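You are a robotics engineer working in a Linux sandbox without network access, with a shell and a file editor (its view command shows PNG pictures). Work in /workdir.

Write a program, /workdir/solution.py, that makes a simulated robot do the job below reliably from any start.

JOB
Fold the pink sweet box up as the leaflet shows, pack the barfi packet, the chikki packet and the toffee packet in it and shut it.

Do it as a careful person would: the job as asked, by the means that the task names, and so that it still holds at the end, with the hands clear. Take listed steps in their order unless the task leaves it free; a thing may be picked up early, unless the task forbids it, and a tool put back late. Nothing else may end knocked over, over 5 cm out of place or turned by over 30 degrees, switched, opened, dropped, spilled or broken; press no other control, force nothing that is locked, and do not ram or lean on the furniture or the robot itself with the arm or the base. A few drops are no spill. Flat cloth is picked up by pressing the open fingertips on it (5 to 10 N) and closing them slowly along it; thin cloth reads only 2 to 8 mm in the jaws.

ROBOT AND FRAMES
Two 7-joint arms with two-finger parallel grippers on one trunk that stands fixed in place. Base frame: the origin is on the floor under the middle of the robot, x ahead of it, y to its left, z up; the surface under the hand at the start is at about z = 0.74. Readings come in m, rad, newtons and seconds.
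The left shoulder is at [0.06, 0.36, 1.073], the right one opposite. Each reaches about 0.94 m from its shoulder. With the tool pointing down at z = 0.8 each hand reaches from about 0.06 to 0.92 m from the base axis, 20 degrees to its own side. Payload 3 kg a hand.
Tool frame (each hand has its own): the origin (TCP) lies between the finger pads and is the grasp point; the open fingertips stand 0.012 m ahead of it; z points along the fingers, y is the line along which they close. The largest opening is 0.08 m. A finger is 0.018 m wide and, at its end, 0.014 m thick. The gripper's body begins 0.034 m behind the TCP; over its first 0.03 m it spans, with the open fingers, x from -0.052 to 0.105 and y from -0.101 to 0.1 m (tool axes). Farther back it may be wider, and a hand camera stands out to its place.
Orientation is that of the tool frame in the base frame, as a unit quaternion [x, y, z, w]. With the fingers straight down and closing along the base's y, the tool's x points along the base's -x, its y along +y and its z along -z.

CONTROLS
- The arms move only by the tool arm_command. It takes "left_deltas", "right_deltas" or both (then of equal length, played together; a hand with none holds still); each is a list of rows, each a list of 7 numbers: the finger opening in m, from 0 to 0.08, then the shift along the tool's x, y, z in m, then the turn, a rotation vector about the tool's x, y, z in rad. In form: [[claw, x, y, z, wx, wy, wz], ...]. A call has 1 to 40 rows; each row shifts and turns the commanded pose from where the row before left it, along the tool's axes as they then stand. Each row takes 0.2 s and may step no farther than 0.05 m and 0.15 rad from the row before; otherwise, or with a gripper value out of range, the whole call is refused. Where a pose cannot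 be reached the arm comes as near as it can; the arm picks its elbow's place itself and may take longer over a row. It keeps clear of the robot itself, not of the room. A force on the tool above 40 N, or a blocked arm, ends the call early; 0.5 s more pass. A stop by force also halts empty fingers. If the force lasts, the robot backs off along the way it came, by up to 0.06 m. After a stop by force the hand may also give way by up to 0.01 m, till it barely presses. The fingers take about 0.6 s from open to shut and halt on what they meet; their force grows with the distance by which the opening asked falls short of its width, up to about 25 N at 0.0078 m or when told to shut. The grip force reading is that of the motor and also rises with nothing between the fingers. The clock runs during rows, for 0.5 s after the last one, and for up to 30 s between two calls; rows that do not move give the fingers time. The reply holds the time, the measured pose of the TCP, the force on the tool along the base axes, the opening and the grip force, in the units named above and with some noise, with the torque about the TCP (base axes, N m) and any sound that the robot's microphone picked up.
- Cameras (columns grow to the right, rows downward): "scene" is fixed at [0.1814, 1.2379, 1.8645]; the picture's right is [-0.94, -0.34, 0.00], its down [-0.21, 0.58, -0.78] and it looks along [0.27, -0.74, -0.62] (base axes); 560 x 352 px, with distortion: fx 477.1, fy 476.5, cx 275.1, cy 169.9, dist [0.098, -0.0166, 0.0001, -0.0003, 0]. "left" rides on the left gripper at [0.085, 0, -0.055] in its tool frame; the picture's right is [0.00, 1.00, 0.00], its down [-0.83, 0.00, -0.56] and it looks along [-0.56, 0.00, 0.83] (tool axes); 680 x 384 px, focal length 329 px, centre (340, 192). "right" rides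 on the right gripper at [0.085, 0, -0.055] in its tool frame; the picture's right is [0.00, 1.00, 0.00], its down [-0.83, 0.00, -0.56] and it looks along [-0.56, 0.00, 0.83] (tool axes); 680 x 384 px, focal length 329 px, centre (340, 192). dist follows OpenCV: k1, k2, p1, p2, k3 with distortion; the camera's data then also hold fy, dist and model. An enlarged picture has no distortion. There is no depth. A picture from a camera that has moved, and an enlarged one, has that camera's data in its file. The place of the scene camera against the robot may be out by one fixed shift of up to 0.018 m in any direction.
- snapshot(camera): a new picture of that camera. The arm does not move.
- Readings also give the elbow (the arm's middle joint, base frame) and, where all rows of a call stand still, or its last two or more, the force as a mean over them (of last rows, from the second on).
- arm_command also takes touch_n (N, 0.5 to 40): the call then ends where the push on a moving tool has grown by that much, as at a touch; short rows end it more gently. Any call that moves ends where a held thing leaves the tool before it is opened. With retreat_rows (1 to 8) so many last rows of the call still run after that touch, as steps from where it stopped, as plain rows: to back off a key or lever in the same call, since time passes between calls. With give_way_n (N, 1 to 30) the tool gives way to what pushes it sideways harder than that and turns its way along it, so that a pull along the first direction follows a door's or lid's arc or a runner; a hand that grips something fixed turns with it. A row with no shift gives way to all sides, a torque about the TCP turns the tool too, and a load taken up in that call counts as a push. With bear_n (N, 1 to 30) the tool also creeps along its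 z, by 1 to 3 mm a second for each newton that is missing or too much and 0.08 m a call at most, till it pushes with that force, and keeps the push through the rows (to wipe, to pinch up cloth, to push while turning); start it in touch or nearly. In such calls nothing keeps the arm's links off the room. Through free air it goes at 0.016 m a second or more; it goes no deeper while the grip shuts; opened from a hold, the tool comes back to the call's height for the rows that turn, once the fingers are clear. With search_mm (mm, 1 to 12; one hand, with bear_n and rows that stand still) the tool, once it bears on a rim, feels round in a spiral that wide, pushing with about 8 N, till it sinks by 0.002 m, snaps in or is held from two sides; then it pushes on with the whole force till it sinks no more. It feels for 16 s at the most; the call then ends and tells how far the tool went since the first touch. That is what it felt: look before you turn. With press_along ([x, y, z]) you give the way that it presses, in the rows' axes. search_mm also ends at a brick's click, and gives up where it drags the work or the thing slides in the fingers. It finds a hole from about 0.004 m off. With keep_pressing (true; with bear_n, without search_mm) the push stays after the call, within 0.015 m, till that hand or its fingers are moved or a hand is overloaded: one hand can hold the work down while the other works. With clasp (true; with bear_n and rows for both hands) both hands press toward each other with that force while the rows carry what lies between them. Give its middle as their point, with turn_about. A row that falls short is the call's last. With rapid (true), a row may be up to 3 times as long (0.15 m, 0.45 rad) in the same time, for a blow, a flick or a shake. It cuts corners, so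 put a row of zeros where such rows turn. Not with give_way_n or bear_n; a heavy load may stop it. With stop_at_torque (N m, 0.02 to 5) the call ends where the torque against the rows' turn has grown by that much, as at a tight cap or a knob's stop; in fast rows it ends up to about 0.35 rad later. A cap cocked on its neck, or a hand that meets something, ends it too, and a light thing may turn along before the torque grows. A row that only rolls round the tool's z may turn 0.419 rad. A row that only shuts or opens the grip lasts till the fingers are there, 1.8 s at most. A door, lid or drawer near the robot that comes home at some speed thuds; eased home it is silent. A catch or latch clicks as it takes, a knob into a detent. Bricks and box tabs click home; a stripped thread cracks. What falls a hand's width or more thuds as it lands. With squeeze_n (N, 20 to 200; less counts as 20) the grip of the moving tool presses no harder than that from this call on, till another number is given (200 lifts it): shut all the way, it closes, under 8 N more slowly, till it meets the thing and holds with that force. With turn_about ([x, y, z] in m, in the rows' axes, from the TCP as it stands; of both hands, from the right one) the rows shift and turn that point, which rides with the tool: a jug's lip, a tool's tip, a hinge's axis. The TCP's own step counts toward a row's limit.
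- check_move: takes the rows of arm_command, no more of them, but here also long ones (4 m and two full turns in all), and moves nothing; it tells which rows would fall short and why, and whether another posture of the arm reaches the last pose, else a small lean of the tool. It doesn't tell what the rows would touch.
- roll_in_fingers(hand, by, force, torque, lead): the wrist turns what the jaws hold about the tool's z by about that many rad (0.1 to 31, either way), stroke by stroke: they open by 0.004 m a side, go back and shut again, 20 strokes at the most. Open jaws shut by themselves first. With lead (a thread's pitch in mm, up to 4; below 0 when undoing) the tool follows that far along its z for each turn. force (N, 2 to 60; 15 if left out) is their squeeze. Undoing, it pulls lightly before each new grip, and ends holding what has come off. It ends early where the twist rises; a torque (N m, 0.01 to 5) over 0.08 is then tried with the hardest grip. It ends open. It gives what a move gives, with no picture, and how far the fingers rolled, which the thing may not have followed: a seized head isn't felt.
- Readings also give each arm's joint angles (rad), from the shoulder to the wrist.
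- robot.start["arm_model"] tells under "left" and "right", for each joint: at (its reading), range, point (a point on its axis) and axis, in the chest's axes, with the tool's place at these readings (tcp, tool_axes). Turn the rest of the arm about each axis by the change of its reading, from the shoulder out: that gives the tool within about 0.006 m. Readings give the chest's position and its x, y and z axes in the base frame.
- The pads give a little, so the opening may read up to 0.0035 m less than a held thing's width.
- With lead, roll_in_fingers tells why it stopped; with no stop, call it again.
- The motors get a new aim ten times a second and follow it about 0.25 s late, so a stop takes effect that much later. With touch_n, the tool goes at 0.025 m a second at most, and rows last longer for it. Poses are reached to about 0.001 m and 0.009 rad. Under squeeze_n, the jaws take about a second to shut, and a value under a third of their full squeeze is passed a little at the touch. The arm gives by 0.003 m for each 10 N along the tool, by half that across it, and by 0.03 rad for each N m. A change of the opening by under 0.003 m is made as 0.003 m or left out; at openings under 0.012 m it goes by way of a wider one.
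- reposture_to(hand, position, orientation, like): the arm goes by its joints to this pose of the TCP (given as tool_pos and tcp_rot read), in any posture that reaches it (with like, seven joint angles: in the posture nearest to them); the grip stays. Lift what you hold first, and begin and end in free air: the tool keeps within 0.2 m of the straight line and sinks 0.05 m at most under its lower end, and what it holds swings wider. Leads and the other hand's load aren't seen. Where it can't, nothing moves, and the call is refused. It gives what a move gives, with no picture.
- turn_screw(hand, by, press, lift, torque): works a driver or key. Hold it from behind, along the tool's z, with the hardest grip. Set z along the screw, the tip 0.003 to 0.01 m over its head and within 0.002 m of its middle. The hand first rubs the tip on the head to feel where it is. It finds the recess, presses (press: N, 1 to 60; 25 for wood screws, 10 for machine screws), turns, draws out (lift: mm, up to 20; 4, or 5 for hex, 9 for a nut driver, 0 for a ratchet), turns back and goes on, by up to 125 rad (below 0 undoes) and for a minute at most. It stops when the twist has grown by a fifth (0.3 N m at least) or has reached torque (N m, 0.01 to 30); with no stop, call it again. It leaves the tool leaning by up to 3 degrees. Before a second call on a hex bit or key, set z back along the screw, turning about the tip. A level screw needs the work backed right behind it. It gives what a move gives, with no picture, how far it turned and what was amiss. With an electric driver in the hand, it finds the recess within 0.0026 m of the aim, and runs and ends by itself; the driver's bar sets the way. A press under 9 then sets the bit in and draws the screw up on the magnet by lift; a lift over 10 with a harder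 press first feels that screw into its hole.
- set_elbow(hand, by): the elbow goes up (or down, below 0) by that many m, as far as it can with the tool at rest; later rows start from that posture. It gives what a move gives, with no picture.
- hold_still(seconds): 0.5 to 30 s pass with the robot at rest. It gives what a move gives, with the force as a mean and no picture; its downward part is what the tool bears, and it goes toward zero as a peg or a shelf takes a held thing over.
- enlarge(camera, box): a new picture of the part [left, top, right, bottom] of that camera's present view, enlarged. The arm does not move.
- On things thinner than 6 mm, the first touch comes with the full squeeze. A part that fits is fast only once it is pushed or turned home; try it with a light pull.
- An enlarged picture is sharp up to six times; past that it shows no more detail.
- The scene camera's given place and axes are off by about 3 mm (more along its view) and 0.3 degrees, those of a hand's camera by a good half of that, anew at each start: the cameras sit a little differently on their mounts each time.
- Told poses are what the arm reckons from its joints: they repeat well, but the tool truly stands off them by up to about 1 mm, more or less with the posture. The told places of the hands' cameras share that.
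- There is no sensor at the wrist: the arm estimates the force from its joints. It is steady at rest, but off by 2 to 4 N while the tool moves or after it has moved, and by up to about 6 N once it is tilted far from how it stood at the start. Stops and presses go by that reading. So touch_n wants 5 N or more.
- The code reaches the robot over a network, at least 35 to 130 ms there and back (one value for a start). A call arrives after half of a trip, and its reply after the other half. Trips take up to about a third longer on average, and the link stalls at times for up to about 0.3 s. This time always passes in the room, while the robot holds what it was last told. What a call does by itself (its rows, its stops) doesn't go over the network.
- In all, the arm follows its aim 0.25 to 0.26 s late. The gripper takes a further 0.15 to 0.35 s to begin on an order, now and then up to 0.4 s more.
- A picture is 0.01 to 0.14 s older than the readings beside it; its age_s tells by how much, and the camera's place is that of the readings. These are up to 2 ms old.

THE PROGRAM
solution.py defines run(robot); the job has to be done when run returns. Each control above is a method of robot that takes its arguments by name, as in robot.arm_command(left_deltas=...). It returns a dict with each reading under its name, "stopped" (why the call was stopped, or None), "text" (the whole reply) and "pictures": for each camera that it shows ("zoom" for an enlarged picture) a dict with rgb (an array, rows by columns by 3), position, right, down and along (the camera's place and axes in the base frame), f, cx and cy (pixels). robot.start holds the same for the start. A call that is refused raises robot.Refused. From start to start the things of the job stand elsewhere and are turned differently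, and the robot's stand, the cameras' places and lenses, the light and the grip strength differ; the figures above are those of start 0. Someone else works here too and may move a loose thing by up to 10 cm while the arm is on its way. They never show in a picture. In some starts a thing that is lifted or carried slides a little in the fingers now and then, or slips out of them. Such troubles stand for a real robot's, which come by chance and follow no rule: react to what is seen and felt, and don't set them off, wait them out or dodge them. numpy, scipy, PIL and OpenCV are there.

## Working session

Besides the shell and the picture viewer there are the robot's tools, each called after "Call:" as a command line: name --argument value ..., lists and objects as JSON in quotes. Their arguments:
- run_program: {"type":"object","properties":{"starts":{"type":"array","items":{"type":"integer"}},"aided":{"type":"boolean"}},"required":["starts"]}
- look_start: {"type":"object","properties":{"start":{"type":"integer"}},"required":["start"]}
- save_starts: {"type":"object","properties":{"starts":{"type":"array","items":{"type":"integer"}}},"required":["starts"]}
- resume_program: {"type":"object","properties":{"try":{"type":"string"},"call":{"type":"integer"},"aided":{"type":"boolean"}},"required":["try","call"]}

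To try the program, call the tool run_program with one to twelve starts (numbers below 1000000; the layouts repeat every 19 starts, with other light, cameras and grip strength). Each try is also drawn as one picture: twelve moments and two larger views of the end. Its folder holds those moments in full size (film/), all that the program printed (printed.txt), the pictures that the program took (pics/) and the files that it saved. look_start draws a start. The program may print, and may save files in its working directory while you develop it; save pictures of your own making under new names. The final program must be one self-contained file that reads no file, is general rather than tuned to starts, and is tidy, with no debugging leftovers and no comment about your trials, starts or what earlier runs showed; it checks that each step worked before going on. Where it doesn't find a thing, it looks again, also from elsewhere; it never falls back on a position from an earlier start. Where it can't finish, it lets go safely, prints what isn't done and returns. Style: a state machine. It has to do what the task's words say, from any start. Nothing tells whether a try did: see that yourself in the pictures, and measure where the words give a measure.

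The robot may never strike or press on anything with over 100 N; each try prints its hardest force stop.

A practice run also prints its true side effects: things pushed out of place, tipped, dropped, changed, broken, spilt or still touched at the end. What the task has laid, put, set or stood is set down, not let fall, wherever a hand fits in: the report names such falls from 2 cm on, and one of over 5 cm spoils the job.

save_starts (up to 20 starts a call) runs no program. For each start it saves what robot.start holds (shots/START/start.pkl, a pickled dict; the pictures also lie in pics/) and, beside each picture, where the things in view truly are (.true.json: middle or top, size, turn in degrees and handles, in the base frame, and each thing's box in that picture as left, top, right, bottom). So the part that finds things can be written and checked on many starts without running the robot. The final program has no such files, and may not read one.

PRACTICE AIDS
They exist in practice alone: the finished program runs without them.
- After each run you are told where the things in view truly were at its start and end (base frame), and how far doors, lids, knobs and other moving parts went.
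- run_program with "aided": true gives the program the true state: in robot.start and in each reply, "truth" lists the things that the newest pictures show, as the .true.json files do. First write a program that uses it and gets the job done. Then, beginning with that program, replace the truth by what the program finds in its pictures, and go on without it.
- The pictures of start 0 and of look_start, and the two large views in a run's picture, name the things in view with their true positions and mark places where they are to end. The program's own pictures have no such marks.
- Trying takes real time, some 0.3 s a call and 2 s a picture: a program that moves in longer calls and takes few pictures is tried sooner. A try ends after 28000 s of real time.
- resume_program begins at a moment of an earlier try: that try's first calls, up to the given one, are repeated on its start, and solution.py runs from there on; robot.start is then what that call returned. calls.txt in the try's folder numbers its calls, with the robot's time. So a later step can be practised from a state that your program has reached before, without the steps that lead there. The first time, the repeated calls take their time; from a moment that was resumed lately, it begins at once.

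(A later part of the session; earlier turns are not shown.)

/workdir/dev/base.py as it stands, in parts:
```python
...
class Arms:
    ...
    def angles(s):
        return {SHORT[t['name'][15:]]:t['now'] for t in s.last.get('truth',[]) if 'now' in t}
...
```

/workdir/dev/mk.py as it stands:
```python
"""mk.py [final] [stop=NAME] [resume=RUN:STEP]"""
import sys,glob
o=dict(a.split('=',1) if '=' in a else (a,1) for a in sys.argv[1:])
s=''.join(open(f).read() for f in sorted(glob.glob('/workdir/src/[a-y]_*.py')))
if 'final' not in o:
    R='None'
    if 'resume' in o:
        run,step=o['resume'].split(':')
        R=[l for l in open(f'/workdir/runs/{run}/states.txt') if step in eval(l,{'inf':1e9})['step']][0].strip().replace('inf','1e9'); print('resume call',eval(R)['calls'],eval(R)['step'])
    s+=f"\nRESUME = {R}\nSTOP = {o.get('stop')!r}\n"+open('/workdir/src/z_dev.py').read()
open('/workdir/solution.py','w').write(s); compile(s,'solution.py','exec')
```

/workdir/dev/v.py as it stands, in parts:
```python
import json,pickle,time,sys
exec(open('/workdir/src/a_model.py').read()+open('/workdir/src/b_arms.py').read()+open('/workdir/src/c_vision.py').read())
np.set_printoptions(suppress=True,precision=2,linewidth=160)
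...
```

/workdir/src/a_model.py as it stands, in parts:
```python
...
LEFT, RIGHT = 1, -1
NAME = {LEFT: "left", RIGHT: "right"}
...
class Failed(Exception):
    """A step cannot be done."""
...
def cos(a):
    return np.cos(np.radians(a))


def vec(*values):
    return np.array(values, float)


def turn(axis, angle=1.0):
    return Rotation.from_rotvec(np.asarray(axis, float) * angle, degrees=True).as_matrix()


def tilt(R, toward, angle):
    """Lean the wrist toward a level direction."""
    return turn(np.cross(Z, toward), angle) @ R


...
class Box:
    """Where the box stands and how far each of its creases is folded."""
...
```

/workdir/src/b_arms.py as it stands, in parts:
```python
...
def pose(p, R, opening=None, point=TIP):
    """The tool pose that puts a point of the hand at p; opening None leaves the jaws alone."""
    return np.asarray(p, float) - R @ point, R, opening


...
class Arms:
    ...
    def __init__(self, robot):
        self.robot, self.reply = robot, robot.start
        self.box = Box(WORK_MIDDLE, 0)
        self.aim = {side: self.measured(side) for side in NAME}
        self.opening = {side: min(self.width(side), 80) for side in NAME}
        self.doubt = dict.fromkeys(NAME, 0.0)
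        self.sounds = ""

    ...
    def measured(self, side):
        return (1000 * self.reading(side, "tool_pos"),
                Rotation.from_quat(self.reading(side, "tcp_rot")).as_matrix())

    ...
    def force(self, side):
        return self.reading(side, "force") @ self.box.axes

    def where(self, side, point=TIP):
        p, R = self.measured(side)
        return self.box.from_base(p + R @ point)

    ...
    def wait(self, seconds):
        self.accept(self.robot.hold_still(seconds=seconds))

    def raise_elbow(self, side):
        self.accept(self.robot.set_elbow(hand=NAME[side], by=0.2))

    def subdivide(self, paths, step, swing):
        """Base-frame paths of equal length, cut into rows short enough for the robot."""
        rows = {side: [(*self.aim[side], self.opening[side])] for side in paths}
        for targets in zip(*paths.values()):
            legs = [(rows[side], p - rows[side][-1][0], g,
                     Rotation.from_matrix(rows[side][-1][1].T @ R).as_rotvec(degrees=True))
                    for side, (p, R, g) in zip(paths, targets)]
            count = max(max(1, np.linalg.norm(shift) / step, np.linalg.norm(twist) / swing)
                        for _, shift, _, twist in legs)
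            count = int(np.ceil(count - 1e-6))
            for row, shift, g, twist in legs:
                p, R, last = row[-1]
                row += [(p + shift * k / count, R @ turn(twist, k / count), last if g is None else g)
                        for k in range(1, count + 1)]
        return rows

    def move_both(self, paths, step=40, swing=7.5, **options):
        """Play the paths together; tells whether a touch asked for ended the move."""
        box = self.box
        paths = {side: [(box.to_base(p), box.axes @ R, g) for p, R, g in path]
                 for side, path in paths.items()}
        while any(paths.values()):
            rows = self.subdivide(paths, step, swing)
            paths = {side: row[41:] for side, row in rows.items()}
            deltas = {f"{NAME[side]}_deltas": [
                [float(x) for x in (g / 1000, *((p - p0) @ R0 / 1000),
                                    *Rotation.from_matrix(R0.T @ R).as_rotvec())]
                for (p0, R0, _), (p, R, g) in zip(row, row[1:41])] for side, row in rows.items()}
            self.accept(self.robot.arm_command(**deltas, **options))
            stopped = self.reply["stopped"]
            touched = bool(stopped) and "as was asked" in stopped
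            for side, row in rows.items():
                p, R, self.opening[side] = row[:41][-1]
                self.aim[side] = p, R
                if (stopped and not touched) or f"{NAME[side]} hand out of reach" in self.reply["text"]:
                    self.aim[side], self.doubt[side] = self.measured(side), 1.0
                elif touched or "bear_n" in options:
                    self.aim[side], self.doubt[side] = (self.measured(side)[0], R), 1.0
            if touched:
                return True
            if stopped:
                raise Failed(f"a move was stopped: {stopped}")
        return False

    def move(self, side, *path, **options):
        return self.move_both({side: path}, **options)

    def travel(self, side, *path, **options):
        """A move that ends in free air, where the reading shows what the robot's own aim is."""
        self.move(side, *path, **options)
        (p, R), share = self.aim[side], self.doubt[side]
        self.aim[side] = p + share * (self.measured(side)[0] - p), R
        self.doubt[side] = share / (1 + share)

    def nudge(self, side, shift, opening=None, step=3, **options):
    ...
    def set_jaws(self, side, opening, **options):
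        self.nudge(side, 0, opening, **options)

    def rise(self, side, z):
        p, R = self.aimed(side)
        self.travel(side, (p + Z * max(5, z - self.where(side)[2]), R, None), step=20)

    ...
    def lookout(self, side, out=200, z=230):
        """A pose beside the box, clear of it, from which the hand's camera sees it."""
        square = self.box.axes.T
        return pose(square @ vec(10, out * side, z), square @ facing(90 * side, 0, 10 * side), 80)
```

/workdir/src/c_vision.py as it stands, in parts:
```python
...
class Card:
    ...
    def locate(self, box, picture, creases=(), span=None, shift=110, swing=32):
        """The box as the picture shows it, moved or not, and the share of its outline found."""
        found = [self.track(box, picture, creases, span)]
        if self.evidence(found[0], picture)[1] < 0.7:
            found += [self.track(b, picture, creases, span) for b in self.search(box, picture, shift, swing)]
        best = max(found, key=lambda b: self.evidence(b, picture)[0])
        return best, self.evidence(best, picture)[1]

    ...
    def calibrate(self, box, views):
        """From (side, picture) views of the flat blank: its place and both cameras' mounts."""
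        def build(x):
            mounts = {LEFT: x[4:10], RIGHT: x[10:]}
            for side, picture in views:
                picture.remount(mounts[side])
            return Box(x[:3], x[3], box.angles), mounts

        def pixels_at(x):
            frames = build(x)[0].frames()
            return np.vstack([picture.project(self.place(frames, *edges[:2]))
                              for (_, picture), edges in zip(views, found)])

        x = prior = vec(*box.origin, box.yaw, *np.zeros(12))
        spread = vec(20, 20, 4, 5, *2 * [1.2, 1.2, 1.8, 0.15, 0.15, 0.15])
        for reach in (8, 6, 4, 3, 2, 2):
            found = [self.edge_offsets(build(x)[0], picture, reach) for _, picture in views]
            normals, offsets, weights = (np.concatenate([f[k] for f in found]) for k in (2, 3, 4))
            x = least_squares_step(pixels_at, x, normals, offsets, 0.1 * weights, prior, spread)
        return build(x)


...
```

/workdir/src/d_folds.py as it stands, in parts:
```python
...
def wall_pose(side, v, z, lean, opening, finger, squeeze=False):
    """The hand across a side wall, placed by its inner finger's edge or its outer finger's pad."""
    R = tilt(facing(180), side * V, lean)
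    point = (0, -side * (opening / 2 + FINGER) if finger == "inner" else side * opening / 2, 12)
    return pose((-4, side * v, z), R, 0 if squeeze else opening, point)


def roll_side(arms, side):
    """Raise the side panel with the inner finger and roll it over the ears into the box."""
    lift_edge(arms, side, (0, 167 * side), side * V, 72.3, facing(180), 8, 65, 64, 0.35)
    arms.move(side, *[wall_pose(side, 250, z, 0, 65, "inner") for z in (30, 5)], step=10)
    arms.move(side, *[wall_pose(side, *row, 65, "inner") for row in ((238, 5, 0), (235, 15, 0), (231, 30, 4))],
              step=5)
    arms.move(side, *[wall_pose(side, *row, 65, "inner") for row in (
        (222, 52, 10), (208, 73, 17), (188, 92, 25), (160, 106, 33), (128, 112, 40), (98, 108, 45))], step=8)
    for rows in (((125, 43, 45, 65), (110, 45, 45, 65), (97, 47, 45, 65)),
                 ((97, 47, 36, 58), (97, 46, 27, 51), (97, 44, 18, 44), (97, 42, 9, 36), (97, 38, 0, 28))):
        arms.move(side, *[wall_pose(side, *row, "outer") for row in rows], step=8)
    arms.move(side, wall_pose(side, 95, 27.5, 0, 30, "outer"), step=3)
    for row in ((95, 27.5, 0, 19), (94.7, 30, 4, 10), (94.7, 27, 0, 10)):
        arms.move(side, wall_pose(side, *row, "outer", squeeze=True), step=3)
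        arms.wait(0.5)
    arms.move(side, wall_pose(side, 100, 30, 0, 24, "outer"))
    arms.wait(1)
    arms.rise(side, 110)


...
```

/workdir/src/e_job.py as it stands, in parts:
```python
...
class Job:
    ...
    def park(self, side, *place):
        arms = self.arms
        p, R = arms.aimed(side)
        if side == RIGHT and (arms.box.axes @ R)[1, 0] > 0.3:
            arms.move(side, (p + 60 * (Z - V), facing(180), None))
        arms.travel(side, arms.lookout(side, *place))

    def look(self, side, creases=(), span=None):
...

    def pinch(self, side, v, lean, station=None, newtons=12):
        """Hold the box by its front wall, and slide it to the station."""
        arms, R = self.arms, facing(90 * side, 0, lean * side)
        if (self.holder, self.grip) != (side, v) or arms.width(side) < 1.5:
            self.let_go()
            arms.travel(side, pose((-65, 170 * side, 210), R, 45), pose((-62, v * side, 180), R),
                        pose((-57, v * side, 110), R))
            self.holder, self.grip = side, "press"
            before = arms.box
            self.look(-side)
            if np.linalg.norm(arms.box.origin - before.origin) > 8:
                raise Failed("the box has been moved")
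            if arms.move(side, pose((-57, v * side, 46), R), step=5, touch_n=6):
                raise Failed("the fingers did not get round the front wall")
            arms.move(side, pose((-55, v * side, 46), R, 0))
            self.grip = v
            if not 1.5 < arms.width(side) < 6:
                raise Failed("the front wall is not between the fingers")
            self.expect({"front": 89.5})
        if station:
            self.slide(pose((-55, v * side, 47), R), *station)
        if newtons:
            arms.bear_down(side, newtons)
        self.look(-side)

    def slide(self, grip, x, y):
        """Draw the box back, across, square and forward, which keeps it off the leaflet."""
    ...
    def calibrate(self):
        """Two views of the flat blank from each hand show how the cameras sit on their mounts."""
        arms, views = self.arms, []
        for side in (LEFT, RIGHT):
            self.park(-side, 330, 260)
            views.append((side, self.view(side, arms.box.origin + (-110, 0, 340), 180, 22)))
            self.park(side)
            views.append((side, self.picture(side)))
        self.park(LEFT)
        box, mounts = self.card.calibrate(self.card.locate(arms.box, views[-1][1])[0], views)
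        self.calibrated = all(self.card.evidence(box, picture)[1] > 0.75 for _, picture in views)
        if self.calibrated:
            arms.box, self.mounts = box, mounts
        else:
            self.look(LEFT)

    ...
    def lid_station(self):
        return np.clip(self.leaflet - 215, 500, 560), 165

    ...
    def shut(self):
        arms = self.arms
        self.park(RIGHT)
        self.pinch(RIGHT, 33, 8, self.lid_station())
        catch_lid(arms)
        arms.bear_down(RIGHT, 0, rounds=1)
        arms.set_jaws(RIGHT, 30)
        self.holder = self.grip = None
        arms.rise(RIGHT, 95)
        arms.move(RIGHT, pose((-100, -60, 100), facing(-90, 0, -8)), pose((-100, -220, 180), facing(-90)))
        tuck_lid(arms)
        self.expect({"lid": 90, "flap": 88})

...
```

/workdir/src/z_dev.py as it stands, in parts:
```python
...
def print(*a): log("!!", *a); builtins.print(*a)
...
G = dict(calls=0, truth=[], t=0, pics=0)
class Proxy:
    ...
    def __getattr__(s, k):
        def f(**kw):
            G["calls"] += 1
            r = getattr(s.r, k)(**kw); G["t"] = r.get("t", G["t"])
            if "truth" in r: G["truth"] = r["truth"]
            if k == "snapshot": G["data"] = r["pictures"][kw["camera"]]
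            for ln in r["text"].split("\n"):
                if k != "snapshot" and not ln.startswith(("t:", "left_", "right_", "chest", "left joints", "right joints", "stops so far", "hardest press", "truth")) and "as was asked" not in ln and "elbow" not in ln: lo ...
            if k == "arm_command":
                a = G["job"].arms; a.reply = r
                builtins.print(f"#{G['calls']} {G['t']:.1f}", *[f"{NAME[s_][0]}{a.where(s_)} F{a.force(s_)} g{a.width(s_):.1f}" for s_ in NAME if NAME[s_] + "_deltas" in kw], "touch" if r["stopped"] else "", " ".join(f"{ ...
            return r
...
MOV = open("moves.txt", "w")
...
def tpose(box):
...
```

```bash
cd /workdir && python3 - <<'E'
def sub(p,*pairs):
    s=open(p).read()
    for a,b in pairs:
        assert s.count(a)==1,(p,a,s.count(a)); s=s.replace(a,b)
    open(p,'w').write(s)
open('dev/ed.py','w').write('''def sub(p,*pairs):
    p='/workdir/src/'+p; s=open(p).read()
    for a,b in pairs:
        assert s.count(a)==1,(p,a,s.count(a)); s=s.replace(a,b)
    open(p,'w').write(s)
''')
sub('src/a_model.py',('''def tilt(R, toward, angle):''','''def turn_of(R):
    return Rotation.from_matrix(R).as_rotvec(degrees=True)


def tilt(R, toward, angle):'''))
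sub('src/b_arms.py',
("self.doubt = dict.fromkeys(NAME, 0.0)","self.doubt = dict.fromkeys(NAME, (0, 0))"),
('''            legs = [(rows[side], p - rows[side][-1][0], g,
                     Rotation.from_matrix(rows[side][-1][1].T @ R).as_rotvec(degrees=True))
''','''            legs = [(rows[side], p - rows[side][-1][0], g, turn_of(rows[side][-1][1].T @ R))
'''),
('''                [float(x) for x in (g / 1000, *((p - p0) @ R0 / 1000),
                                    *Rotation.from_matrix(R0.T @ R).as_rotvec())]
''','''                [float(x) for x in (g / 1000, *((p - p0) @ R0 / 1000), *np.radians(turn_of(R0.T @ R)))]
'''),
("self.measured(side), 1.0\n","self.measured(side), (1, 1)\n"),
("(self.measured(side)[0], R), 1.0","(self.measured(side)[0], R), (1, self.doubt[side][1])"),
('''        (p, R), share = self.aim[side], self.doubt[side]
        self.aim[side] = p + share * (self.measured(side)[0] - p), R
        self.doubt[side] = share / (1 + share)
''','''        (p, R), (q, Q) = self.aim[side], self.measured(side)
        shift, twist = q - p, turn_of(Q @ R.T)
        share = np.maximum(self.doubt[side], (np.linalg.norm(shift) > 3.5, np.linalg.norm(twist) > 1.1))
        self.aim[side] = p + share[0] * shift, turn(twist, share[1]) @ R
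        self.doubt[side] = share / (1 + share)
'''))
sub('src/c_vision.py',
("return Box(x[:3], x[3], box.angles), mounts","return Box(x[:3], x[3]), mounts"),
("vec(20, 20, 4, 5, *2 * [1.2, 1.2, 1.8, 0.15, 0.15, 0.15])","vec(20, 20, 0.8, 5, *2 * [1.6, 1.6, 3.5, 0.18, 0.18, 0.18])"),
('''        for reach in (8, 6, 4, 3, 2, 2):
            found = [self.edge''','''        for reach in (10, 8, 6, 4, 3, 2, 2):
            found = [self.edge'''),
("0.1 * weights, prior","0.4 * weights, prior"))
sub('src/d_folds.py',
('''wall_pose(side, 250, z, 0, 65, "inner") for z in (30, 5)], step=10)
    arms.move(side, *[wall_pose(side, *row, 65, "inner") for row in ((238, 5, 0), (235, 15, 0), (231, 30, 4))],
              step=5)
    arms.move(side, *[wall_pose(side, *row, 65, "inner") for row in (
        (222, 52, 10), (208, 73, 17), (188, 92, 25), (160, 106, 33), (128, 112, 40), (98, 108, 45))], step=8)
''','''wall_pose(side, 250, z, 0, 65, "inner") for z in (30, 5)], step=10)
    arms.move(side, *[wall_pose(side, *row, 65, "inner") for row in (
        (236, 5, 0), (231, 13, 0), (226, 28, 4))], step=5)
    arms.move(side, *[wall_pose(side, *row, 65, "inner") for row in (
        (217, 50, 10), (204, 71, 17), (185, 90, 25), (159, 105, 33), (128, 112, 40), (98, 108, 45))], step=8)
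'''),
('''    for row in ((95, 27.5, 0, 19), (94.7, 30, 4, 10), (94.7, 27, 0, 10)):
        arms.move(side, wall_pose(side, *row, "outer", squeeze=True), step=3)
        arms.wait(0.5)
    arms.move(side, wall_pose(side, 100, 30, 0, 24, "outer"))
    arms.wait(1)
    arms.rise(side, 110)
''','''    arms.move(side, wall_pose(side, 95, 27.5, 0, 19, "outer", squeeze=True), step=3)
    for z in (27.5, 24, 22, 20.5, 19):
        arms.move(side, wall_pose(side, 94.7, z, 0, 10, "outer", squeeze=True), step=3)
        if z < 27:
            arms.set_jaws(side, 15)
            arms.set_jaws(side, 0)
        if arms.sounds.count("click") > 1 or arms.force(side)[2] > 25:
            break
    arms.move(side, wall_pose(side, 102, 29, 0, 24, "outer"))
    arms.wait(0.5)
    arms.rise(side, 110)
'''))
sub('src/e_job.py',
('''        arms.travel(side, arms.lookout(side, *place))
''','''        moving = np.linalg.norm(arms.lookout(side, *place)[0] - p) > 30
        arms.travel(side, arms.lookout(side, *place))
        if moving:
            arms.raise_elbow(side)
'''),
("def pinch(self, side, v, lean, station=None, newtons=12):","def pinch(self, side, v, lean, station, newtons=12, opening=45):"),
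('''            arms.travel(side, pose((-65, 170 * side, 210), R, 45), pose((-62, v * side, 180), R),
                        pose((-57, v * side, 110), R))
''','''            u = -59 - 50 * cos(arms.box.angles["front"])
            arms.travel(side, pose((-65, 170 * side, 210), R, opening), pose((-62, v * side, 180), R),
                        pose((u, v * side, 110), R))
'''),
('''            if arms.move(side, pose((-57, v * side, 46), R), step=5, touch_n=6):
                raise Failed("the fingers did not get round the front wall")
            arms.move(side, pose((-55, v * side, 46), R, 0))
''','''            touched = arms.move(side, pose((u, v * side, 46), R), step=5, touch_n=6)
            z = arms.where(side)[2] + 2 if touched else 46
            if z > 58:
                raise Failed("the fingers did not get round the front wall")
            arms.move(side, pose((-55, v * side, z), R, 0))
'''),
('''        if station:
            self.slide(pose((-55, v * side, 47), R), *station)
''','''        self.slide(pose((-55, v * side, max(47, arms.where(side)[2])), R), *station)
'''),
("self.pinch(RIGHT, 33, 8, self.lid_station())","self.pinch(RIGHT, 33, 8, self.lid_station(), opening=26)"),
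("box, mounts = self.card.calibrate(self.card.locate(arms.box, views[-1][1])[0], views)","box, mounts = self.card.calibrate(self.card.locate(arms.box, views[0][1])[0], views)"),
)
sub('src/z_dev.py',
('''if k != "snapshot" and not ln''','''if k not in ("snapshot", "set_elbow") and not ln'''),
('''            if k == "arm_command":
''','''            if k == "set_elbow": builtins.print(f"#{G['calls']} elbow {kw['hand']}", np.array(G["job"].arms.reply[kw["hand"] + "_elbow"]) * 1000, np.array(r[kw["hand"] + "_elbow"]) * 1000, r[kw["hand"] + "_joint angles"], file=MOV)
            if k == "arm_command":
'''),
('''tpose(a.box), file=MOV''','''tpose(a.box), "|", *[f"{n_[0]}e{np.array(r[n_ + '_elbow']) * 1000} {np.round(np.degrees(r[n_ + '_joint angles']))}" for n_ in NAME.values()], file=MOV'''))
E
cat > dev/mv.sh <<'E'
#!/bin/bash
# mv.sh RUN from to [drop-regex]
sed -n "/== $2/,/== $3/p" /workdir/runs/$1/moves.txt | sed -E "s/ \|.*//; s/ (${4:-XX})=[-0-9]+//g; s/\.[0-9]([] ])/\1/g; s/ +/ /g; s/\[ /[/g" | cut -c1-150
E
chmod +x dev/mv.sh; python3 dev/mk.py
```

```text
(no output)
```

Call:
run_program --starts '[1,9,4,13]' --aided true

```text
start 1: the program ran to its end; ended at 693 s after 425 calls; force stops 0; side effects: none; picture: runs/039_start1/film.png
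truly, at the start (base frame, m): pink sweet box middle [0.513, 0.113, 0.741], turned -117.0 degrees; barfi packet middle [0.475, -0.241, 0.758], turned -129.0 degrees; pink sweet box inside top [0.517, 0.112, 0.743], turned -117.0 degrees; chikki packet middle [0.541, -0.295, 0.758], turned -129.0 degrees; toffee packet middle [0.607, -0.348, 0.758], turned -129.0 degrees; sweets board middle [0.541, -0.295, 0.745], turned -129.0 degrees; pink sweet box back wall middle [0.593, 0.073, 0.741], turned to -0.0 degrees (shut 90.0, open 0.0); pink sweet box left back ear middle [0.643, 0.175, 0.741], turned to 0.0 degrees (shut 90.0, open 0.0); pink sweet box left outer wall middle [0.572, 0.228, 0.741], turned to -0.0 degrees (shut 90.0, open 0.0); pink sweet box left wall top middle [0.589, 0.263, 0.741], turned to 0.0 degrees (shut 90.0, open 0.0); pink sweet box lid middle [0.671, 0.033, 0.741], turned to -0.0 degrees (shut 90.0, open 0.0); pink sweet box left lid wing middle [0.72, 0.13, 0.741], turned to 0.0 degrees (shut 90.0, open 0.0); pink sweet box front wall middle [0.434, 0.154, 0.741], turned to 0.0 degrees (shut 90.0, open 0.0); pink sweet box left front ear middle [0.486, 0.255, 0.741], turned to -0.0 degrees (shut 90.0, open 0.0); pink sweet box right back ear middle [0.54, -0.028, 0.741], turned to 0.0 degrees (shut 90.0, open 0.0); pink sweet box left inner wall middle [0.606, 0.297, 0.741], turned to 0.0 degrees (shut 90.0, open 0.0)
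truly, at the end (base frame, m): pink sweet box middle [0.577, 0.18, 0.741], turned -90.0 degrees; barfi packet middle [0.475, -0.241, 0.758], turned -129.0 degrees; pink sweet box inside top [0.581, 0.18, 0.743], turned -90.0 degrees; chikki packet middle [0.541, -0.295, 0.758], turned -129.0 degrees; toffee packet middle [0.607, -0.348, 0.758], turned -129.0 degrees; pink sweet box right lid wing middle [0.652, 0.071, 0.863], turned to -1.3 degrees (shut 90.0, open 0.0); pink sweet box left lid wing middle [0.65, 0.288, 0.863], turned to 1.3 degrees (shut 90.0, open 0.0); pink sweet box left inner wall middle [0.576, 0.288, 0.817], turned to 71.3 degrees (shut 90.0, open 0.0); pink sweet box left wall top middle [0.576, 0.319, 0.799], turned to 34.5 degrees (shut 90.0, open 0.0); pink sweet box tuck flap middle [0.664, 0.18, 0.946], turned to 0.8 degrees (shut 90.0, open 0.0); pink sweet box right back ear middle [0.613, 0.087, 0.779], turned to 84.0 degrees (shut 90.0, open 0.0); pink sweet box left outer wall middle [0.576, 0.296, 0.769], turned to 49.7 degrees (shut 90.0, open 0.0); pink sweet box left back ear middle [0.613, 0.272, 0.779], turned to 84.3 degrees (shut 90.0, open 0.0); pink sweet box right front ear middle [0.542, 0.088, 0.778], turned to 85.0 degrees (shut 90.0, open 0.0); pink sweet box left front ear middle [0.542, 0.271, 0.778], turned to 86.3 degrees (shut 90.0, open 0.0); pink sweet box lid middle [0.651, 0.18, 0.863], turned to 0.3 degrees (shut 90.0, open 0.0)
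truly, parts that move: pink sweet box back wall turns from 90 (shut) to 0 (open) degrees: -0 at the start, -0 to 142.4 on the way, 80.4 at the end; pink sweet box left back ear turns from 90 (shut) to 0 (open) degrees: 0 at the start, -13 to 146.2 on the way, 84.3 at the end; pink sweet box left outer wall turns from 90 (shut) to 0 (open) degrees: -0 at the start, -0 to 90.4 on the way, 49.7 at the end; pink sweet box left wall top turns from 90 (shut) to 0 (open) degrees: 0 at the start, 0 to 66.9 on the way, 34.5 at the end; pink sweet box lid turns from 90 (shut) to 0 (open) degrees: -0 at the start, -0.3 to 8.8 on the way, 0.3 at the end; pink sweet box left lid wing turns from 90 (shut) to 0 (open) degrees: 0 at the start, -1.5 to 5.6 on the way, 1.3 at the end; pink sweet box front wall turns from 90 (shut) to 0 (open) degrees: 0 at the start, 0 to 140.8 on the way, 83.1 at the end; pink sweet box left front ear turns from 90 (shut) to 0 (open) degrees: -0 at the start, -8.9 to 145.9 on the way, 86.3 at the end
Not done: roll the left wall and what follows.

start 9: the program ran to its end; ended at 680 s after 392 calls; force stops 0; side effects: none; picture: runs/039_start9/film.png
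truly, at the start (base frame, m): pink sweet box middle [0.506, 0.162, 0.741], turned -46.0 degrees; barfi packet middle [0.426, -0.218, 0.758], turned -147.0 degrees; pink sweet box inside top [0.509, 0.165, 0.743], turned -46.0 degrees; chikki packet middle [0.472, -0.29, 0.758], turned -147.0 degrees; toffee packet middle [0.518, -0.361, 0.758], turned -147.0 degrees; sweets board middle [0.472, -0.29, 0.745], turned -147.0 degrees; sweet box leaflet middle [0.84, 0.029, 0.873], turned -99.0 degrees; pink sweet box right back ear middle [0.649, 0.141, 0.741], turned to 0.0 degrees (shut 90.0, open 0.0); pink sweet box right outer wall middle [0.596, 0.069, 0.741], turned to -0.0 degrees (shut 90.0, open 0.0); pink sweet box right lid wing middle [0.709, 0.207, 0.741], turned to 0.0 degrees (shut 90.0, open 0.0); pink sweet box right wall top middle [0.623, 0.041, 0.741], turned to 0.0 degrees (shut 90.0, open 0.0); pink sweet box right inner wall middle [0.649, 0.013, 0.741], turned to 0.0 degrees (shut 90.0, open 0.0); pink sweet box back wall middle [0.571, 0.224, 0.741], turned to -0.0 degrees (shut 90.0, open 0.0); pink sweet box lid middle [0.635, 0.285, 0.741], turned to -0.0 degrees (shut 90.0, open 0.0); pink sweet box right front ear middle [0.522, 0.019, 0.741], turned to -0.0 degrees (shut 90.0, open 0.0); pink sweet box front wall middle [0.442, 0.1, 0.741], turned to 0.0 degrees (shut 90.0, open 0.0)
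truly, at the end (base frame, m): pink sweet box middle [0.586, 0.18, 0.741], turned -90.0 degrees; barfi packet middle [0.426, -0.218, 0.758], turned -147.0 degrees; pink sweet box inside top [0.59, 0.18, 0.743], turned -90.0 degrees; chikki packet middle [0.472, -0.29, 0.758], turned -147.0 degrees; toffee packet middle [0.518, -0.361, 0.758], turned -147.0 degrees; pink sweet box left lid wing middle [0.659, 0.288, 0.863], turned to 1.3 degrees (shut 90.0, open 0.0); pink sweet box right lid wing middle [0.66, 0.072, 0.863], turned to -1.3 degrees (shut 90.0, open 0.0); pink sweet box left inner wall middle [0.586, 0.287, 0.817], turned to 70.7 degrees (shut 90.0, open 0.0); pink sweet box left wall top middle [0.586, 0.319, 0.8], turned to 35.6 degrees (shut 90.0, open 0.0); pink sweet box tuck flap middle [0.672, 0.18, 0.947], turned to 0.7 degrees (shut 90.0, open 0.0); pink sweet box left outer wall middle [0.586, 0.296, 0.769], turned to 50.7 degrees (shut 90.0, open 0.0); pink sweet box right back ear middle [0.621, 0.088, 0.779], turned to 84.3 degrees (shut 90.0, open 0.0); pink sweet box left back ear middle [0.622, 0.273, 0.779], turned to 82.7 degrees (shut 90.0, open 0.0); pink sweet box right front ear middle [0.552, 0.089, 0.778], turned to 87.1 degrees (shut 90.0, open 0.0); pink sweet box left front ear middle [0.552, 0.271, 0.778], turned to 87.1 degrees (shut 90.0, open 0.0); pink sweet box right inner wall middle [0.585, -0.026, 0.742], turned to 0.2 degrees (shut 90.0, open 0.0)
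truly, parts that move: pink sweet box right back ear turns from 90 (shut) to 0 (open) degrees: 0 at the start, -14.2 to 147.3 on the way, 84.3 at the end; pink sweet box right outer wall turns from 90 (shut) to 0 (open) degrees: -0 at the start, -0 to 1.2 on the way, 0.1 at the end; pink sweet box right lid wing turns from 90 (shut) to 0 (open) degrees: 0 at the start, -1.5 to 0 on the way, -1.3 at the end; pink sweet box right wall top turns from 90 (shut) to 0 (open) degrees: 0 at the start, -0.3 to 0 on the way, -0.2 at the end; pink sweet box right inner wall turns from 90 (shut) to 0 (open) degrees: 0 at the start, -0.1 to 0.3 on the way, 0.2 at the end; pink sweet box back wall turns from 90 (shut) to 0 (open) degrees: -0 at the start, -0 to 143 on the way, 80.9 at the end; pink sweet box lid turns from 90 (shut) to 0 (open) degrees: -0 at the start, -0.2 to 9 on the way, 0.2 at the end; pink sweet box right front ear turns from 90 (shut) to 0 (open) degrees: -0 at the start, -9.3 to 147.8 on the way, 87.1 at the end
Not done: roll the left wall and what follows.

start 4: the program ran to its end; ended at 376 s after 214 calls; force stops 0; side effects: none; picture: runs/039_start4/film.png
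truly, at the start (base frame, m): pink sweet box middle [0.425, 0.073, 0.741], turned -80.0 degrees; barfi packet middle [0.611, -0.385, 0.758], turned 11.0 degrees; pink sweet box inside top [0.429, 0.074, 0.743], turned -80.0 degrees; chikki packet middle [0.595, -0.302, 0.758], turned 11.0 degrees; toffee packet middle [0.579, -0.218, 0.758], turned 11.0 degrees; pink sweet box back wall middle [0.513, 0.089, 0.741], turned to -0.0 degrees (shut 90.0, open 0.0); pink sweet box right back ear middle [0.532, -0.024, 0.741], turned to 0.0 degrees (shut 90.0, open 0.0); pink sweet box lid middle [0.6, 0.104, 0.741], turned to -0.0 degrees (shut 90.0, open 0.0); pink sweet box right outer wall middle [0.448, -0.054, 0.741], turned to -0.0 degrees (shut 90.0, open 0.0); pink sweet box left back ear middle [0.492, 0.201, 0.741], turned to 0.0 degrees (shut 90.0, open 0.0); pink sweet box front wall middle [0.337, 0.057, 0.741], turned to 0.0 degrees (shut 90.0, open 0.0); pink sweet box left outer wall middle [0.402, 0.2, 0.741], turned to -0.0 degrees (shut 90.0, open 0.0); pink sweet box right lid wing middle [0.618, -0.003, 0.741], turned to 0.0 degrees (shut 90.0, open 0.0); pink sweet box right wall top middle [0.454, -0.092, 0.741], turned to 0.0 degrees (shut 90.0, open 0.0); pink sweet box right front ear middle [0.358, -0.054, 0.741], turned to -0.0 degrees (shut 90.0, open 0.0); pink sweet box left lid wing middle [0.58, 0.211, 0.741], turned to 0.0 degrees (shut 90.0, open 0.0)
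truly, at the end (base frame, m): pink sweet box middle [0.585, 0.268, 0.741], turned -90.0 degrees; barfi packet middle [0.611, -0.385, 0.758], turned 11.0 degrees; pink sweet box inside top [0.589, 0.268, 0.743], turned -90.0 degrees; chikki packet middle [0.595, -0.302, 0.758], turned 11.0 degrees; toffee packet middle [0.579, -0.218, 0.758], turned 11.0 degrees; pink sweet box right back ear middle [0.628, 0.175, 0.782], turned to 83.7 degrees (shut 90.0, open 0.0); pink sweet box right front ear middle [0.526, 0.154, 0.775], turned to -0.9 degrees (shut 90.0, open 0.0); pink sweet box right lid wing middle [0.681, 0.159, 0.857], turned to -1.2 degrees (shut 90.0, open 0.0); pink sweet box right outer wall middle [0.585, 0.139, 0.742], turned to 0.0 degrees (shut 90.0, open 0.0); pink sweet box front wall middle [0.527, 0.268, 0.776], turned to 82.8 degrees (shut 90.0, open 0.0); pink sweet box right wall top middle [0.585, 0.1, 0.742], turned to -0.1 degrees (shut 90.0, open 0.0); pink sweet box lid middle [0.681, 0.268, 0.858], turned to 0.2 degrees (shut 90.0, open 0.0); pink sweet box back wall middle [0.651, 0.268, 0.775], turned to 70.1 degrees (shut 90.0, open 0.0); pink sweet box right inner wall middle [0.585, 0.062, 0.742], turned to 0.2 degrees (shut 90.0, open 0.0); pink sweet box left lid wing middle [0.681, 0.376, 0.857], turned to 0.1 degrees (shut 90.0, open 0.0); pink sweet box tuck flap middle [0.709, 0.268, 0.937], turned to 0.7 degrees (shut 90.0, open 0.0)
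truly, parts that move: pink sweet box back wall turns from 90 (shut) to 0 (open) degrees: -0 at the start, -0 to 141 on the way, 70.1 at the end; pink sweet box right back ear turns from 90 (shut) to 0 (open) degrees: 0 at the start, -10.1 to 143.8 on the way, 83.7 at the end; pink sweet box lid turns from 90 (shut) to 0 (open) degrees: -0 at the start, -0 to 9 on the way, 0.2 at the end; pink sweet box right outer wall turns from 90 (shut) to 0 (open) degrees: -0 at the start, -0.3 to 2.5 on the way, 0 at the end; pink sweet box left back ear turns from 90 (shut) to 0 (open) degrees: 0 at the start, -10.1 to 0.1 on the way, -0.5 at the end; pink sweet box front wall turns from 90 (shut) to 0 (open) degrees: 0 at the start, 0 to 141 on the way, 82.8 at the end; pink sweet box left outer wall turns from 90 (shut) to 0 (open) degrees: -0 at the start, -0 to 0.3 on the way, 0.2 at the end; pink sweet box right lid wing turns from 90 (shut) to 0 (open) degrees: 0 at the start, -1.2 to 0.4 on the way, -1.2 at the end
Not done: fold the right front ear and what follows.

start 13: the program ran to its end; ended at 674 s after 417 calls; force stops 0; side effects: none; picture: runs/039_start13/film.png
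truly, at the start (base frame, m): pink sweet box middle [0.431, 0.059, 0.741], turned -72.0 degrees; barfi packet middle [0.515, -0.452, 0.758], turned -55.0 degrees; pink sweet box inside top [0.435, 0.06, 0.743], turned -72.0 degrees; chikki packet middle [0.585, -0.404, 0.758], turned -55.0 degrees; toffee packet middle [0.655, -0.355, 0.758], turned -55.0 degrees; sweets board middle [0.585, -0.404, 0.745], turned -55.0 degrees; pink sweet box lid middle [0.6, 0.114, 0.741], turned to -0.0 degrees (shut 90.0, open 0.0); pink sweet box back wall middle [0.516, 0.087, 0.741], turned to -0.0 degrees (shut 90.0, open 0.0); pink sweet box right inner wall middle [0.496, -0.137, 0.741], turned to 0.0 degrees (shut 90.0, open 0.0); pink sweet box right lid wing middle [0.633, 0.011, 0.741], turned to 0.0 degrees (shut 90.0, open 0.0); pink sweet box tuck flap middle [0.68, 0.141, 0.741], turned to -0.0 degrees (shut 90.0, open 0.0); pink sweet box left lid wing middle [0.565, 0.217, 0.741], turned to 0.0 degrees (shut 90.0, open 0.0); pink sweet box right back ear middle [0.551, -0.022, 0.741], turned to 0.0 degrees (shut 90.0, open 0.0); pink sweet box left back ear middle [0.479, 0.195, 0.741], turned to 0.0 degrees (shut 90.0, open 0.0); pink sweet box right wall top middle [0.484, -0.101, 0.741], turned to 0.0 degrees (shut 90.0, open 0.0); sweet box leaflet middle [0.842, -0.02, 0.873], turned -90.0 degrees
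truly, at the end (base frame, m): pink sweet box middle [0.579, 0.174, 0.741], turned -90.0 degrees; barfi packet middle [0.515, -0.452, 0.758], turned -55.0 degrees; pink sweet box inside top [0.583, 0.174, 0.743], turned -90.0 degrees; chikki packet middle [0.585, -0.404, 0.758], turned -55.0 degrees; toffee packet middle [0.655, -0.355, 0.758], turned -55.0 degrees; pink sweet box right lid wing middle [0.651, 0.066, 0.863], turned to -1.3 degrees (shut 90.0, open 0.0); pink sweet box left lid wing middle [0.65, 0.282, 0.863], turned to 1.4 degrees (shut 90.0, open 0.0); pink sweet box left inner wall middle [0.579, 0.279, 0.817], turned to 67.0 degrees (shut 90.0, open 0.0); pink sweet box left wall top middle [0.579, 0.312, 0.8], turned to 38.9 degrees (shut 90.0, open 0.0); pink sweet box tuck flap middle [0.662, 0.174, 0.947], turned to 0.7 degrees (shut 90.0, open 0.0); pink sweet box left outer wall middle [0.579, 0.29, 0.769], turned to 51.3 degrees (shut 90.0, open 0.0); pink sweet box right back ear middle [0.614, 0.082, 0.779], turned to 84.7 degrees (shut 90.0, open 0.0); pink sweet box left back ear middle [0.614, 0.266, 0.779], turned to 84.8 degrees (shut 90.0, open 0.0); pink sweet box right front ear middle [0.545, 0.081, 0.778], turned to 83.4 degrees (shut 90.0, open 0.0); pink sweet box left front ear middle [0.545, 0.265, 0.778], turned to 86.9 degrees (shut 90.0, open 0.0); pink sweet box lid middle [0.651, 0.174, 0.864], turned to 0.5 degrees (shut 90.0, open 0.0)
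truly, parts that move: pink sweet box lid turns from 90 (shut) to 0 (open) degrees: -0 at the start, -0.3 to 8.9 on the way, 0.5 at the end; pink sweet box back wall turns from 90 (shut) to 0 (open) degrees: -0 at the start, -0 to 142.5 on the way, 81.5 at the end; pink sweet box right inner wall turns from 90 (shut) to 0 (open) degrees: 0 at the start, -0.1 to 0.3 on the way, 0.2 at the end; pink sweet box right lid wing turns from 90 (shut) to 0 (open) degrees: 0 at the start, -1.6 to 0 on the way, -1.3 at the end; pink sweet box tuck flap turns from 90 (shut) to 0 (open) degrees: -0 at the start, -0 to 1.9 on the way, 0.7 at the end; pink sweet box left lid wing turns from 90 (shut) to 0 (open) degrees: 0 at the start, -1.1 to 6.3 on the way, 1.4 at the end; pink sweet box right back ear turns from 90 (shut) to 0 (open) degrees: 0 at the start, -13.2 to 145.7 on the way, 84.7 at the end; pink sweet box left back ear turns from 90 (shut) to 0 (open) degrees: 0 at the start, -13.2 to 146.6 on the way, 84.8 at the end
Not done: roll the left wall and what follows.
```

```bash
cd /workdir; for s in 1 9 4 13; do echo "--- $s"; grep -E "^!!|>>|calib" runs/039_start$s/log.txt | cut -c1-190 | head -9; done; dev/mv.sh 039_start1 "roll the left" XXX 'F|L|T|r[fb]e' | sed -n '12,48p'
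```

```text
--- 1
== calibrate the cameras #3 t=2
  calib z 740.7 true[ 0.6 -1.2] 0.0 [-0.69, 0.4, 4.91, 0.05, 0.01, 0.05] [0.64, -0.29, 5.74, -0.14, 0.06, -0.03] [np.float64(0.98), np.float64(0.98), np.float64(0.97), np.float64(0.98)]
!! Not done: roll the left wall and what follows.
--- 9
== calibrate the cameras #3 t=3
  calib z 739.8 true[ 0.2 -1.7] -0.1 [-0.91, 0.72, -0.36, 0.03, 0.05, -0.03] [-0.21, -0.66, 2.44, -0.08, 0.02, 0.01] [np.float64(0.98), np.float64(0.99), np.float64(0.97), np.float64(0.96)]
!! Not done: roll the left wall and what follows.
--- 4
== calibrate the cameras #3 t=2
  calib z 740.8 true[-0.5  0.2] 0.1 [-0.48, -1.39, 3.66, -0.19, -0.02, 0.14] [0.04, 0.35, 0.98, -0.03, 0.16, -0.07] [np.float64(0.97), np.float64(0.97), np.float64(0.98), np.float64(0.97)]
   >> #137 right hand out of reach, approached as far as the arm can: row 12 (row 12: the arm would meet the other arm; short by 0.006 m and 0.0 rad)
   >> #138 right hand out of reach, approached as far as the arm can: row 1 (row 1: the arm would meet the other arm; short by 0.006 m and 0.122 rad)
   >> #139 right hand out of reach, approached as far as the arm can: row 1 (row 1: the arm would meet the other arm; short by 0.014 m and 0.122 rad)
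   >> #142 right hand out of reach, approached as far as the arm can: row 1 (row 1: the arm would meet the other arm; short by 0.014 m and 0.122 rad)
   >> #147 right hand out of reach, approached as far as the arm can: row 1 (row 1: the arm would meet the other arm; short by 0.014 m and 0.122 rad)
   >> #150 right hand out of reach, approached as far as the arm can: row 1 (row 1: the arm would meet the other arm; short by 0.008 m and 0.122 rad)
   >> #151 right hand out of reach, approached as far as the arm can: row 1 (row 1: the arm would meet the other arm; short by 0.008 m and 0.105 rad)
--- 13
== calibrate the cameras #3 t=2
  calib z 740.4 true[0.5 0.2] -0.2 [0.14, -0.24, 2.0, -0.03, -0.08, 0.05] [0.85, -1.88, 0.5, -0.16, -0.13, -0.08] [np.float64(0.98), np.float64(0.98), np.float64(0.98), np.float64(0.97)]
   >> #138 right hand out of reach, approached as far as the arm can: row 2 (row 2: the arm would meet the other arm; short by 0.004 m and 0.07 rad)
   >> #139 right hand out of reach, approached as far as the arm can: row 1 (row 1: the arm would meet the other arm; short by 0.015 m and 0.122 rad)
   >> #142 right hand out of reach, approached as far as the arm can: row 1 (row 1: the arm would meet the other arm; short by 0.015 m and 0.122 rad)
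   >> #146 right hand out of reach, approached as far as the arm can: row 1 (row 1: the arm would meet the other arm; short by 0.014 m and 0.122 rad)
   >> #149 right hand out of reach, approached as far as the arm can: row 1 (row 1: the arm would meet the other arm; short by 0.009 m and 0.122 rad)
!! Not done: roll the left wall and what follows.
#251 429 l[0 272 72] F[-1. -1 -1] g65 li=14 B=81 lt=6 lfe=86 true[-1 -2] -0.1
#252 431 l[-3 298. 5] F[0 1 -0] g65 li=14 B=81 lt=6 lfe=86 true[-1 -2] -0.1
#253 433 l[-4 274 25. ] F[-0 1. -1] g65 li=18 lt=10 B=81 lo=3 lfe=86 true[-1 -2] -0.1
#254 438 l[-5. 132. 74] F[1 3 -0] g65 li=56 lt=28 lo=48 lfe=86 lbe=84 B=81 true[-1 -2] -0.2
#255 441 l[-5 75 68] F[1 2 0] g65 lt=24 li=60 lo=82 lfe=89 lbe=88 B=80 true[-1 -2] -0.3
#256 443 l[-4 83 38] F[-1 -2. 1] g28 li=128 lo=90 lt=29 lfe=90 lbe=90 B=80 true[-1 -2] -0.1
#257 445 l[-4 82 31] F[-3 1 12] g31 li=125 lo=90 lfe=90 lt=33 lbe=90 B=80 true[-1 -2] -0.1
#258 446 l[-4 87 30] F[-0 0 10] g8 li=123 lo=90 lfe=90 lt=56 lbe=90 B=80 true[-1 -2] -0.1
#259 447 l[-4 88. 30] F[1 -8 7] g8 li=122 lo=90 lfe=90 lt=58 lbe=90 B=80 true[-1 -2. ] -0.1
#260 448 l[-4 88 30] F[-4 -6 18] g8 li=121 lo=90 lfe=90 lt=58 lbe=90 B=80 true[-1 -1] -0.1
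#261 451 l[-4 87 30] F[-0 -1 -0] g15 li=120 lo=90 lfe=90 lt=55 lbe=90 B=80 true[-2 -2. ] 0.1
#262 452 l[-5 88. 30] F[1 0 -0] g8 li=122 lo=90 lfe=90 lt=57 lbe=90 B=80 true[-2 -2. ] 0.1
#263 453 l[-5 88. 30] F[-7 -5 23] g8 li=122 lo=90 lfe=90 lt=58 lbe=90 B=81 true[-2 -2. ] 0.1
#264 454 l[-5 87 30] F[-1 -1 2] g15 li=120 lo=90 lfe=90 lt=55 lbe=90 B=81 true[-2 -2. ] 0.0
#265 455 l[-5. 88 30] F[-1 -1 2. ] g8 li=122 lo=90 lfe=90 lt=57 lbe=90 B=81 true[-2 -2. ] 0.0
#266 456 l[-5. 88 30] F[-9 -6 25] g8 li=121 lo=90 lfe=90 lt=58 lbe=90 B=81 true[-2 -2. ] 0.0
#267 458 l[-5 87 30] F[-0 -2. -0] g15 li=118 lo=90 lfe=90 lt=57 lbe=90 B=81 true[-2 -1] 0.0
#268 460 l[-5 88 30] F[-0 -1 0] g8 li=122 lo=90 lfe=90 lt=58 lbe=90 B=81 true[-2 -1] 0.1
#269 460 l[-5 88 30] F[-10 -6 30] g8 li=121 lo=90 lfe=90 lt=58 lbe=90 B=81 true[-2 -1] 0.0
#270 462 l[-5 88. 30] F[-0. -1 1] g15 li=118 lo=90 lfe=90 lt=57 lbe=90 B=81 true[-2 -1] 0.1
#271 464 l[-5 88 30] F[1 -0 0] g8 li=122 lo=90 lfe=90 lt=58 lbe=90 B=81 true[-2 -1] 0.0
#272 465 l[-4 89 30] F[-2 -6. 6] g24 lo=90 li=114 lfe=90 lt=57 lbe=89 B=81 true[-2 -1] 0.0
#274 468 l[-6 92. 107] F[-0 1 -1] g23 li=71 lt=32 lfe=86 lbe=84 lo=52 true[-2 -1] 0.0
#275 469 l[-3 88 109] F[-0 1 -1] g0 li=71 lt=32 lbe=84 lfe=86 lo=52 true[-2 -1] 0.0
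#276 470 l[-3 88 79] F[-1 -1 0. ] g0 li=82 lt=35 lfe=86 lbe=85 lo=48 B=80 true[-2 -1] 0.1
#277 471 l[-3 87 78. ] F[-6 -2. 10] g0 li=83 lt=35 lfe=86 lbe=86 lo=48 B=80 true[-2. -1] -0.2
#278 472 l[-3 86 77] F[-7 -2 14. ] g0 li=83 lt=34 lfe=86 lbe=88 lo=48 B=80 true[-2. -1] -0.2
#279 473 l[-3 86 77] F[-7 -3 15] g0 li=84 lfe=86 lt=34 lbe=87 lo=48 B=81 true[-2. -1] -0.2
#280 474 l[-3 86 76] F[-8 -3 19] g0 li=86 lfe=86 lt=32 lbe=89 lo=49 B=81 true[-2. -1] -0.3
#281 476 l[-10 180. 150. ] F[1 -1 -0] g0 li=71 lt=32 B=81 lo=48 lfe=86 true[-2 -1] 0.0
#282 479 l[10 199 230] F[-1 -0 -2] g79 B=81 lfe=86 lbe=84 true[-2 -2. ] -0.1
#283 elbow left [167 357. 1382] [167 357. 1382] [0.396, 0.086, -0.482, 2.213, 0.267, 0.888, -1.831]
#285 481 r[-55 -60 43. ] F[-1 1 9] g2 B=80 lfe=86 lbe=84 true[-0 -2] -0.1
#286 482 r[-55 -60 42] F[-0 0 12] g2 B=80 lfe=86 lbe=84 true[-0 -2] -0.1
#287 483 l[10 199 230] F[-1 0. -1] g79 B=80 lfe=86 lbe=84 true[-0 -2] -0.1
#289 486 l[0 270 170] F[-0 0 -1] g64 B=80 lfe=86 lbe=84 lt=32 true[-1 -2] -0.0
#290 488 l[0 292 15] F[-0 -0 -0] g64 B=80 lt=32 lfe=86 lo=48 true[-1 -2] -0.0
```

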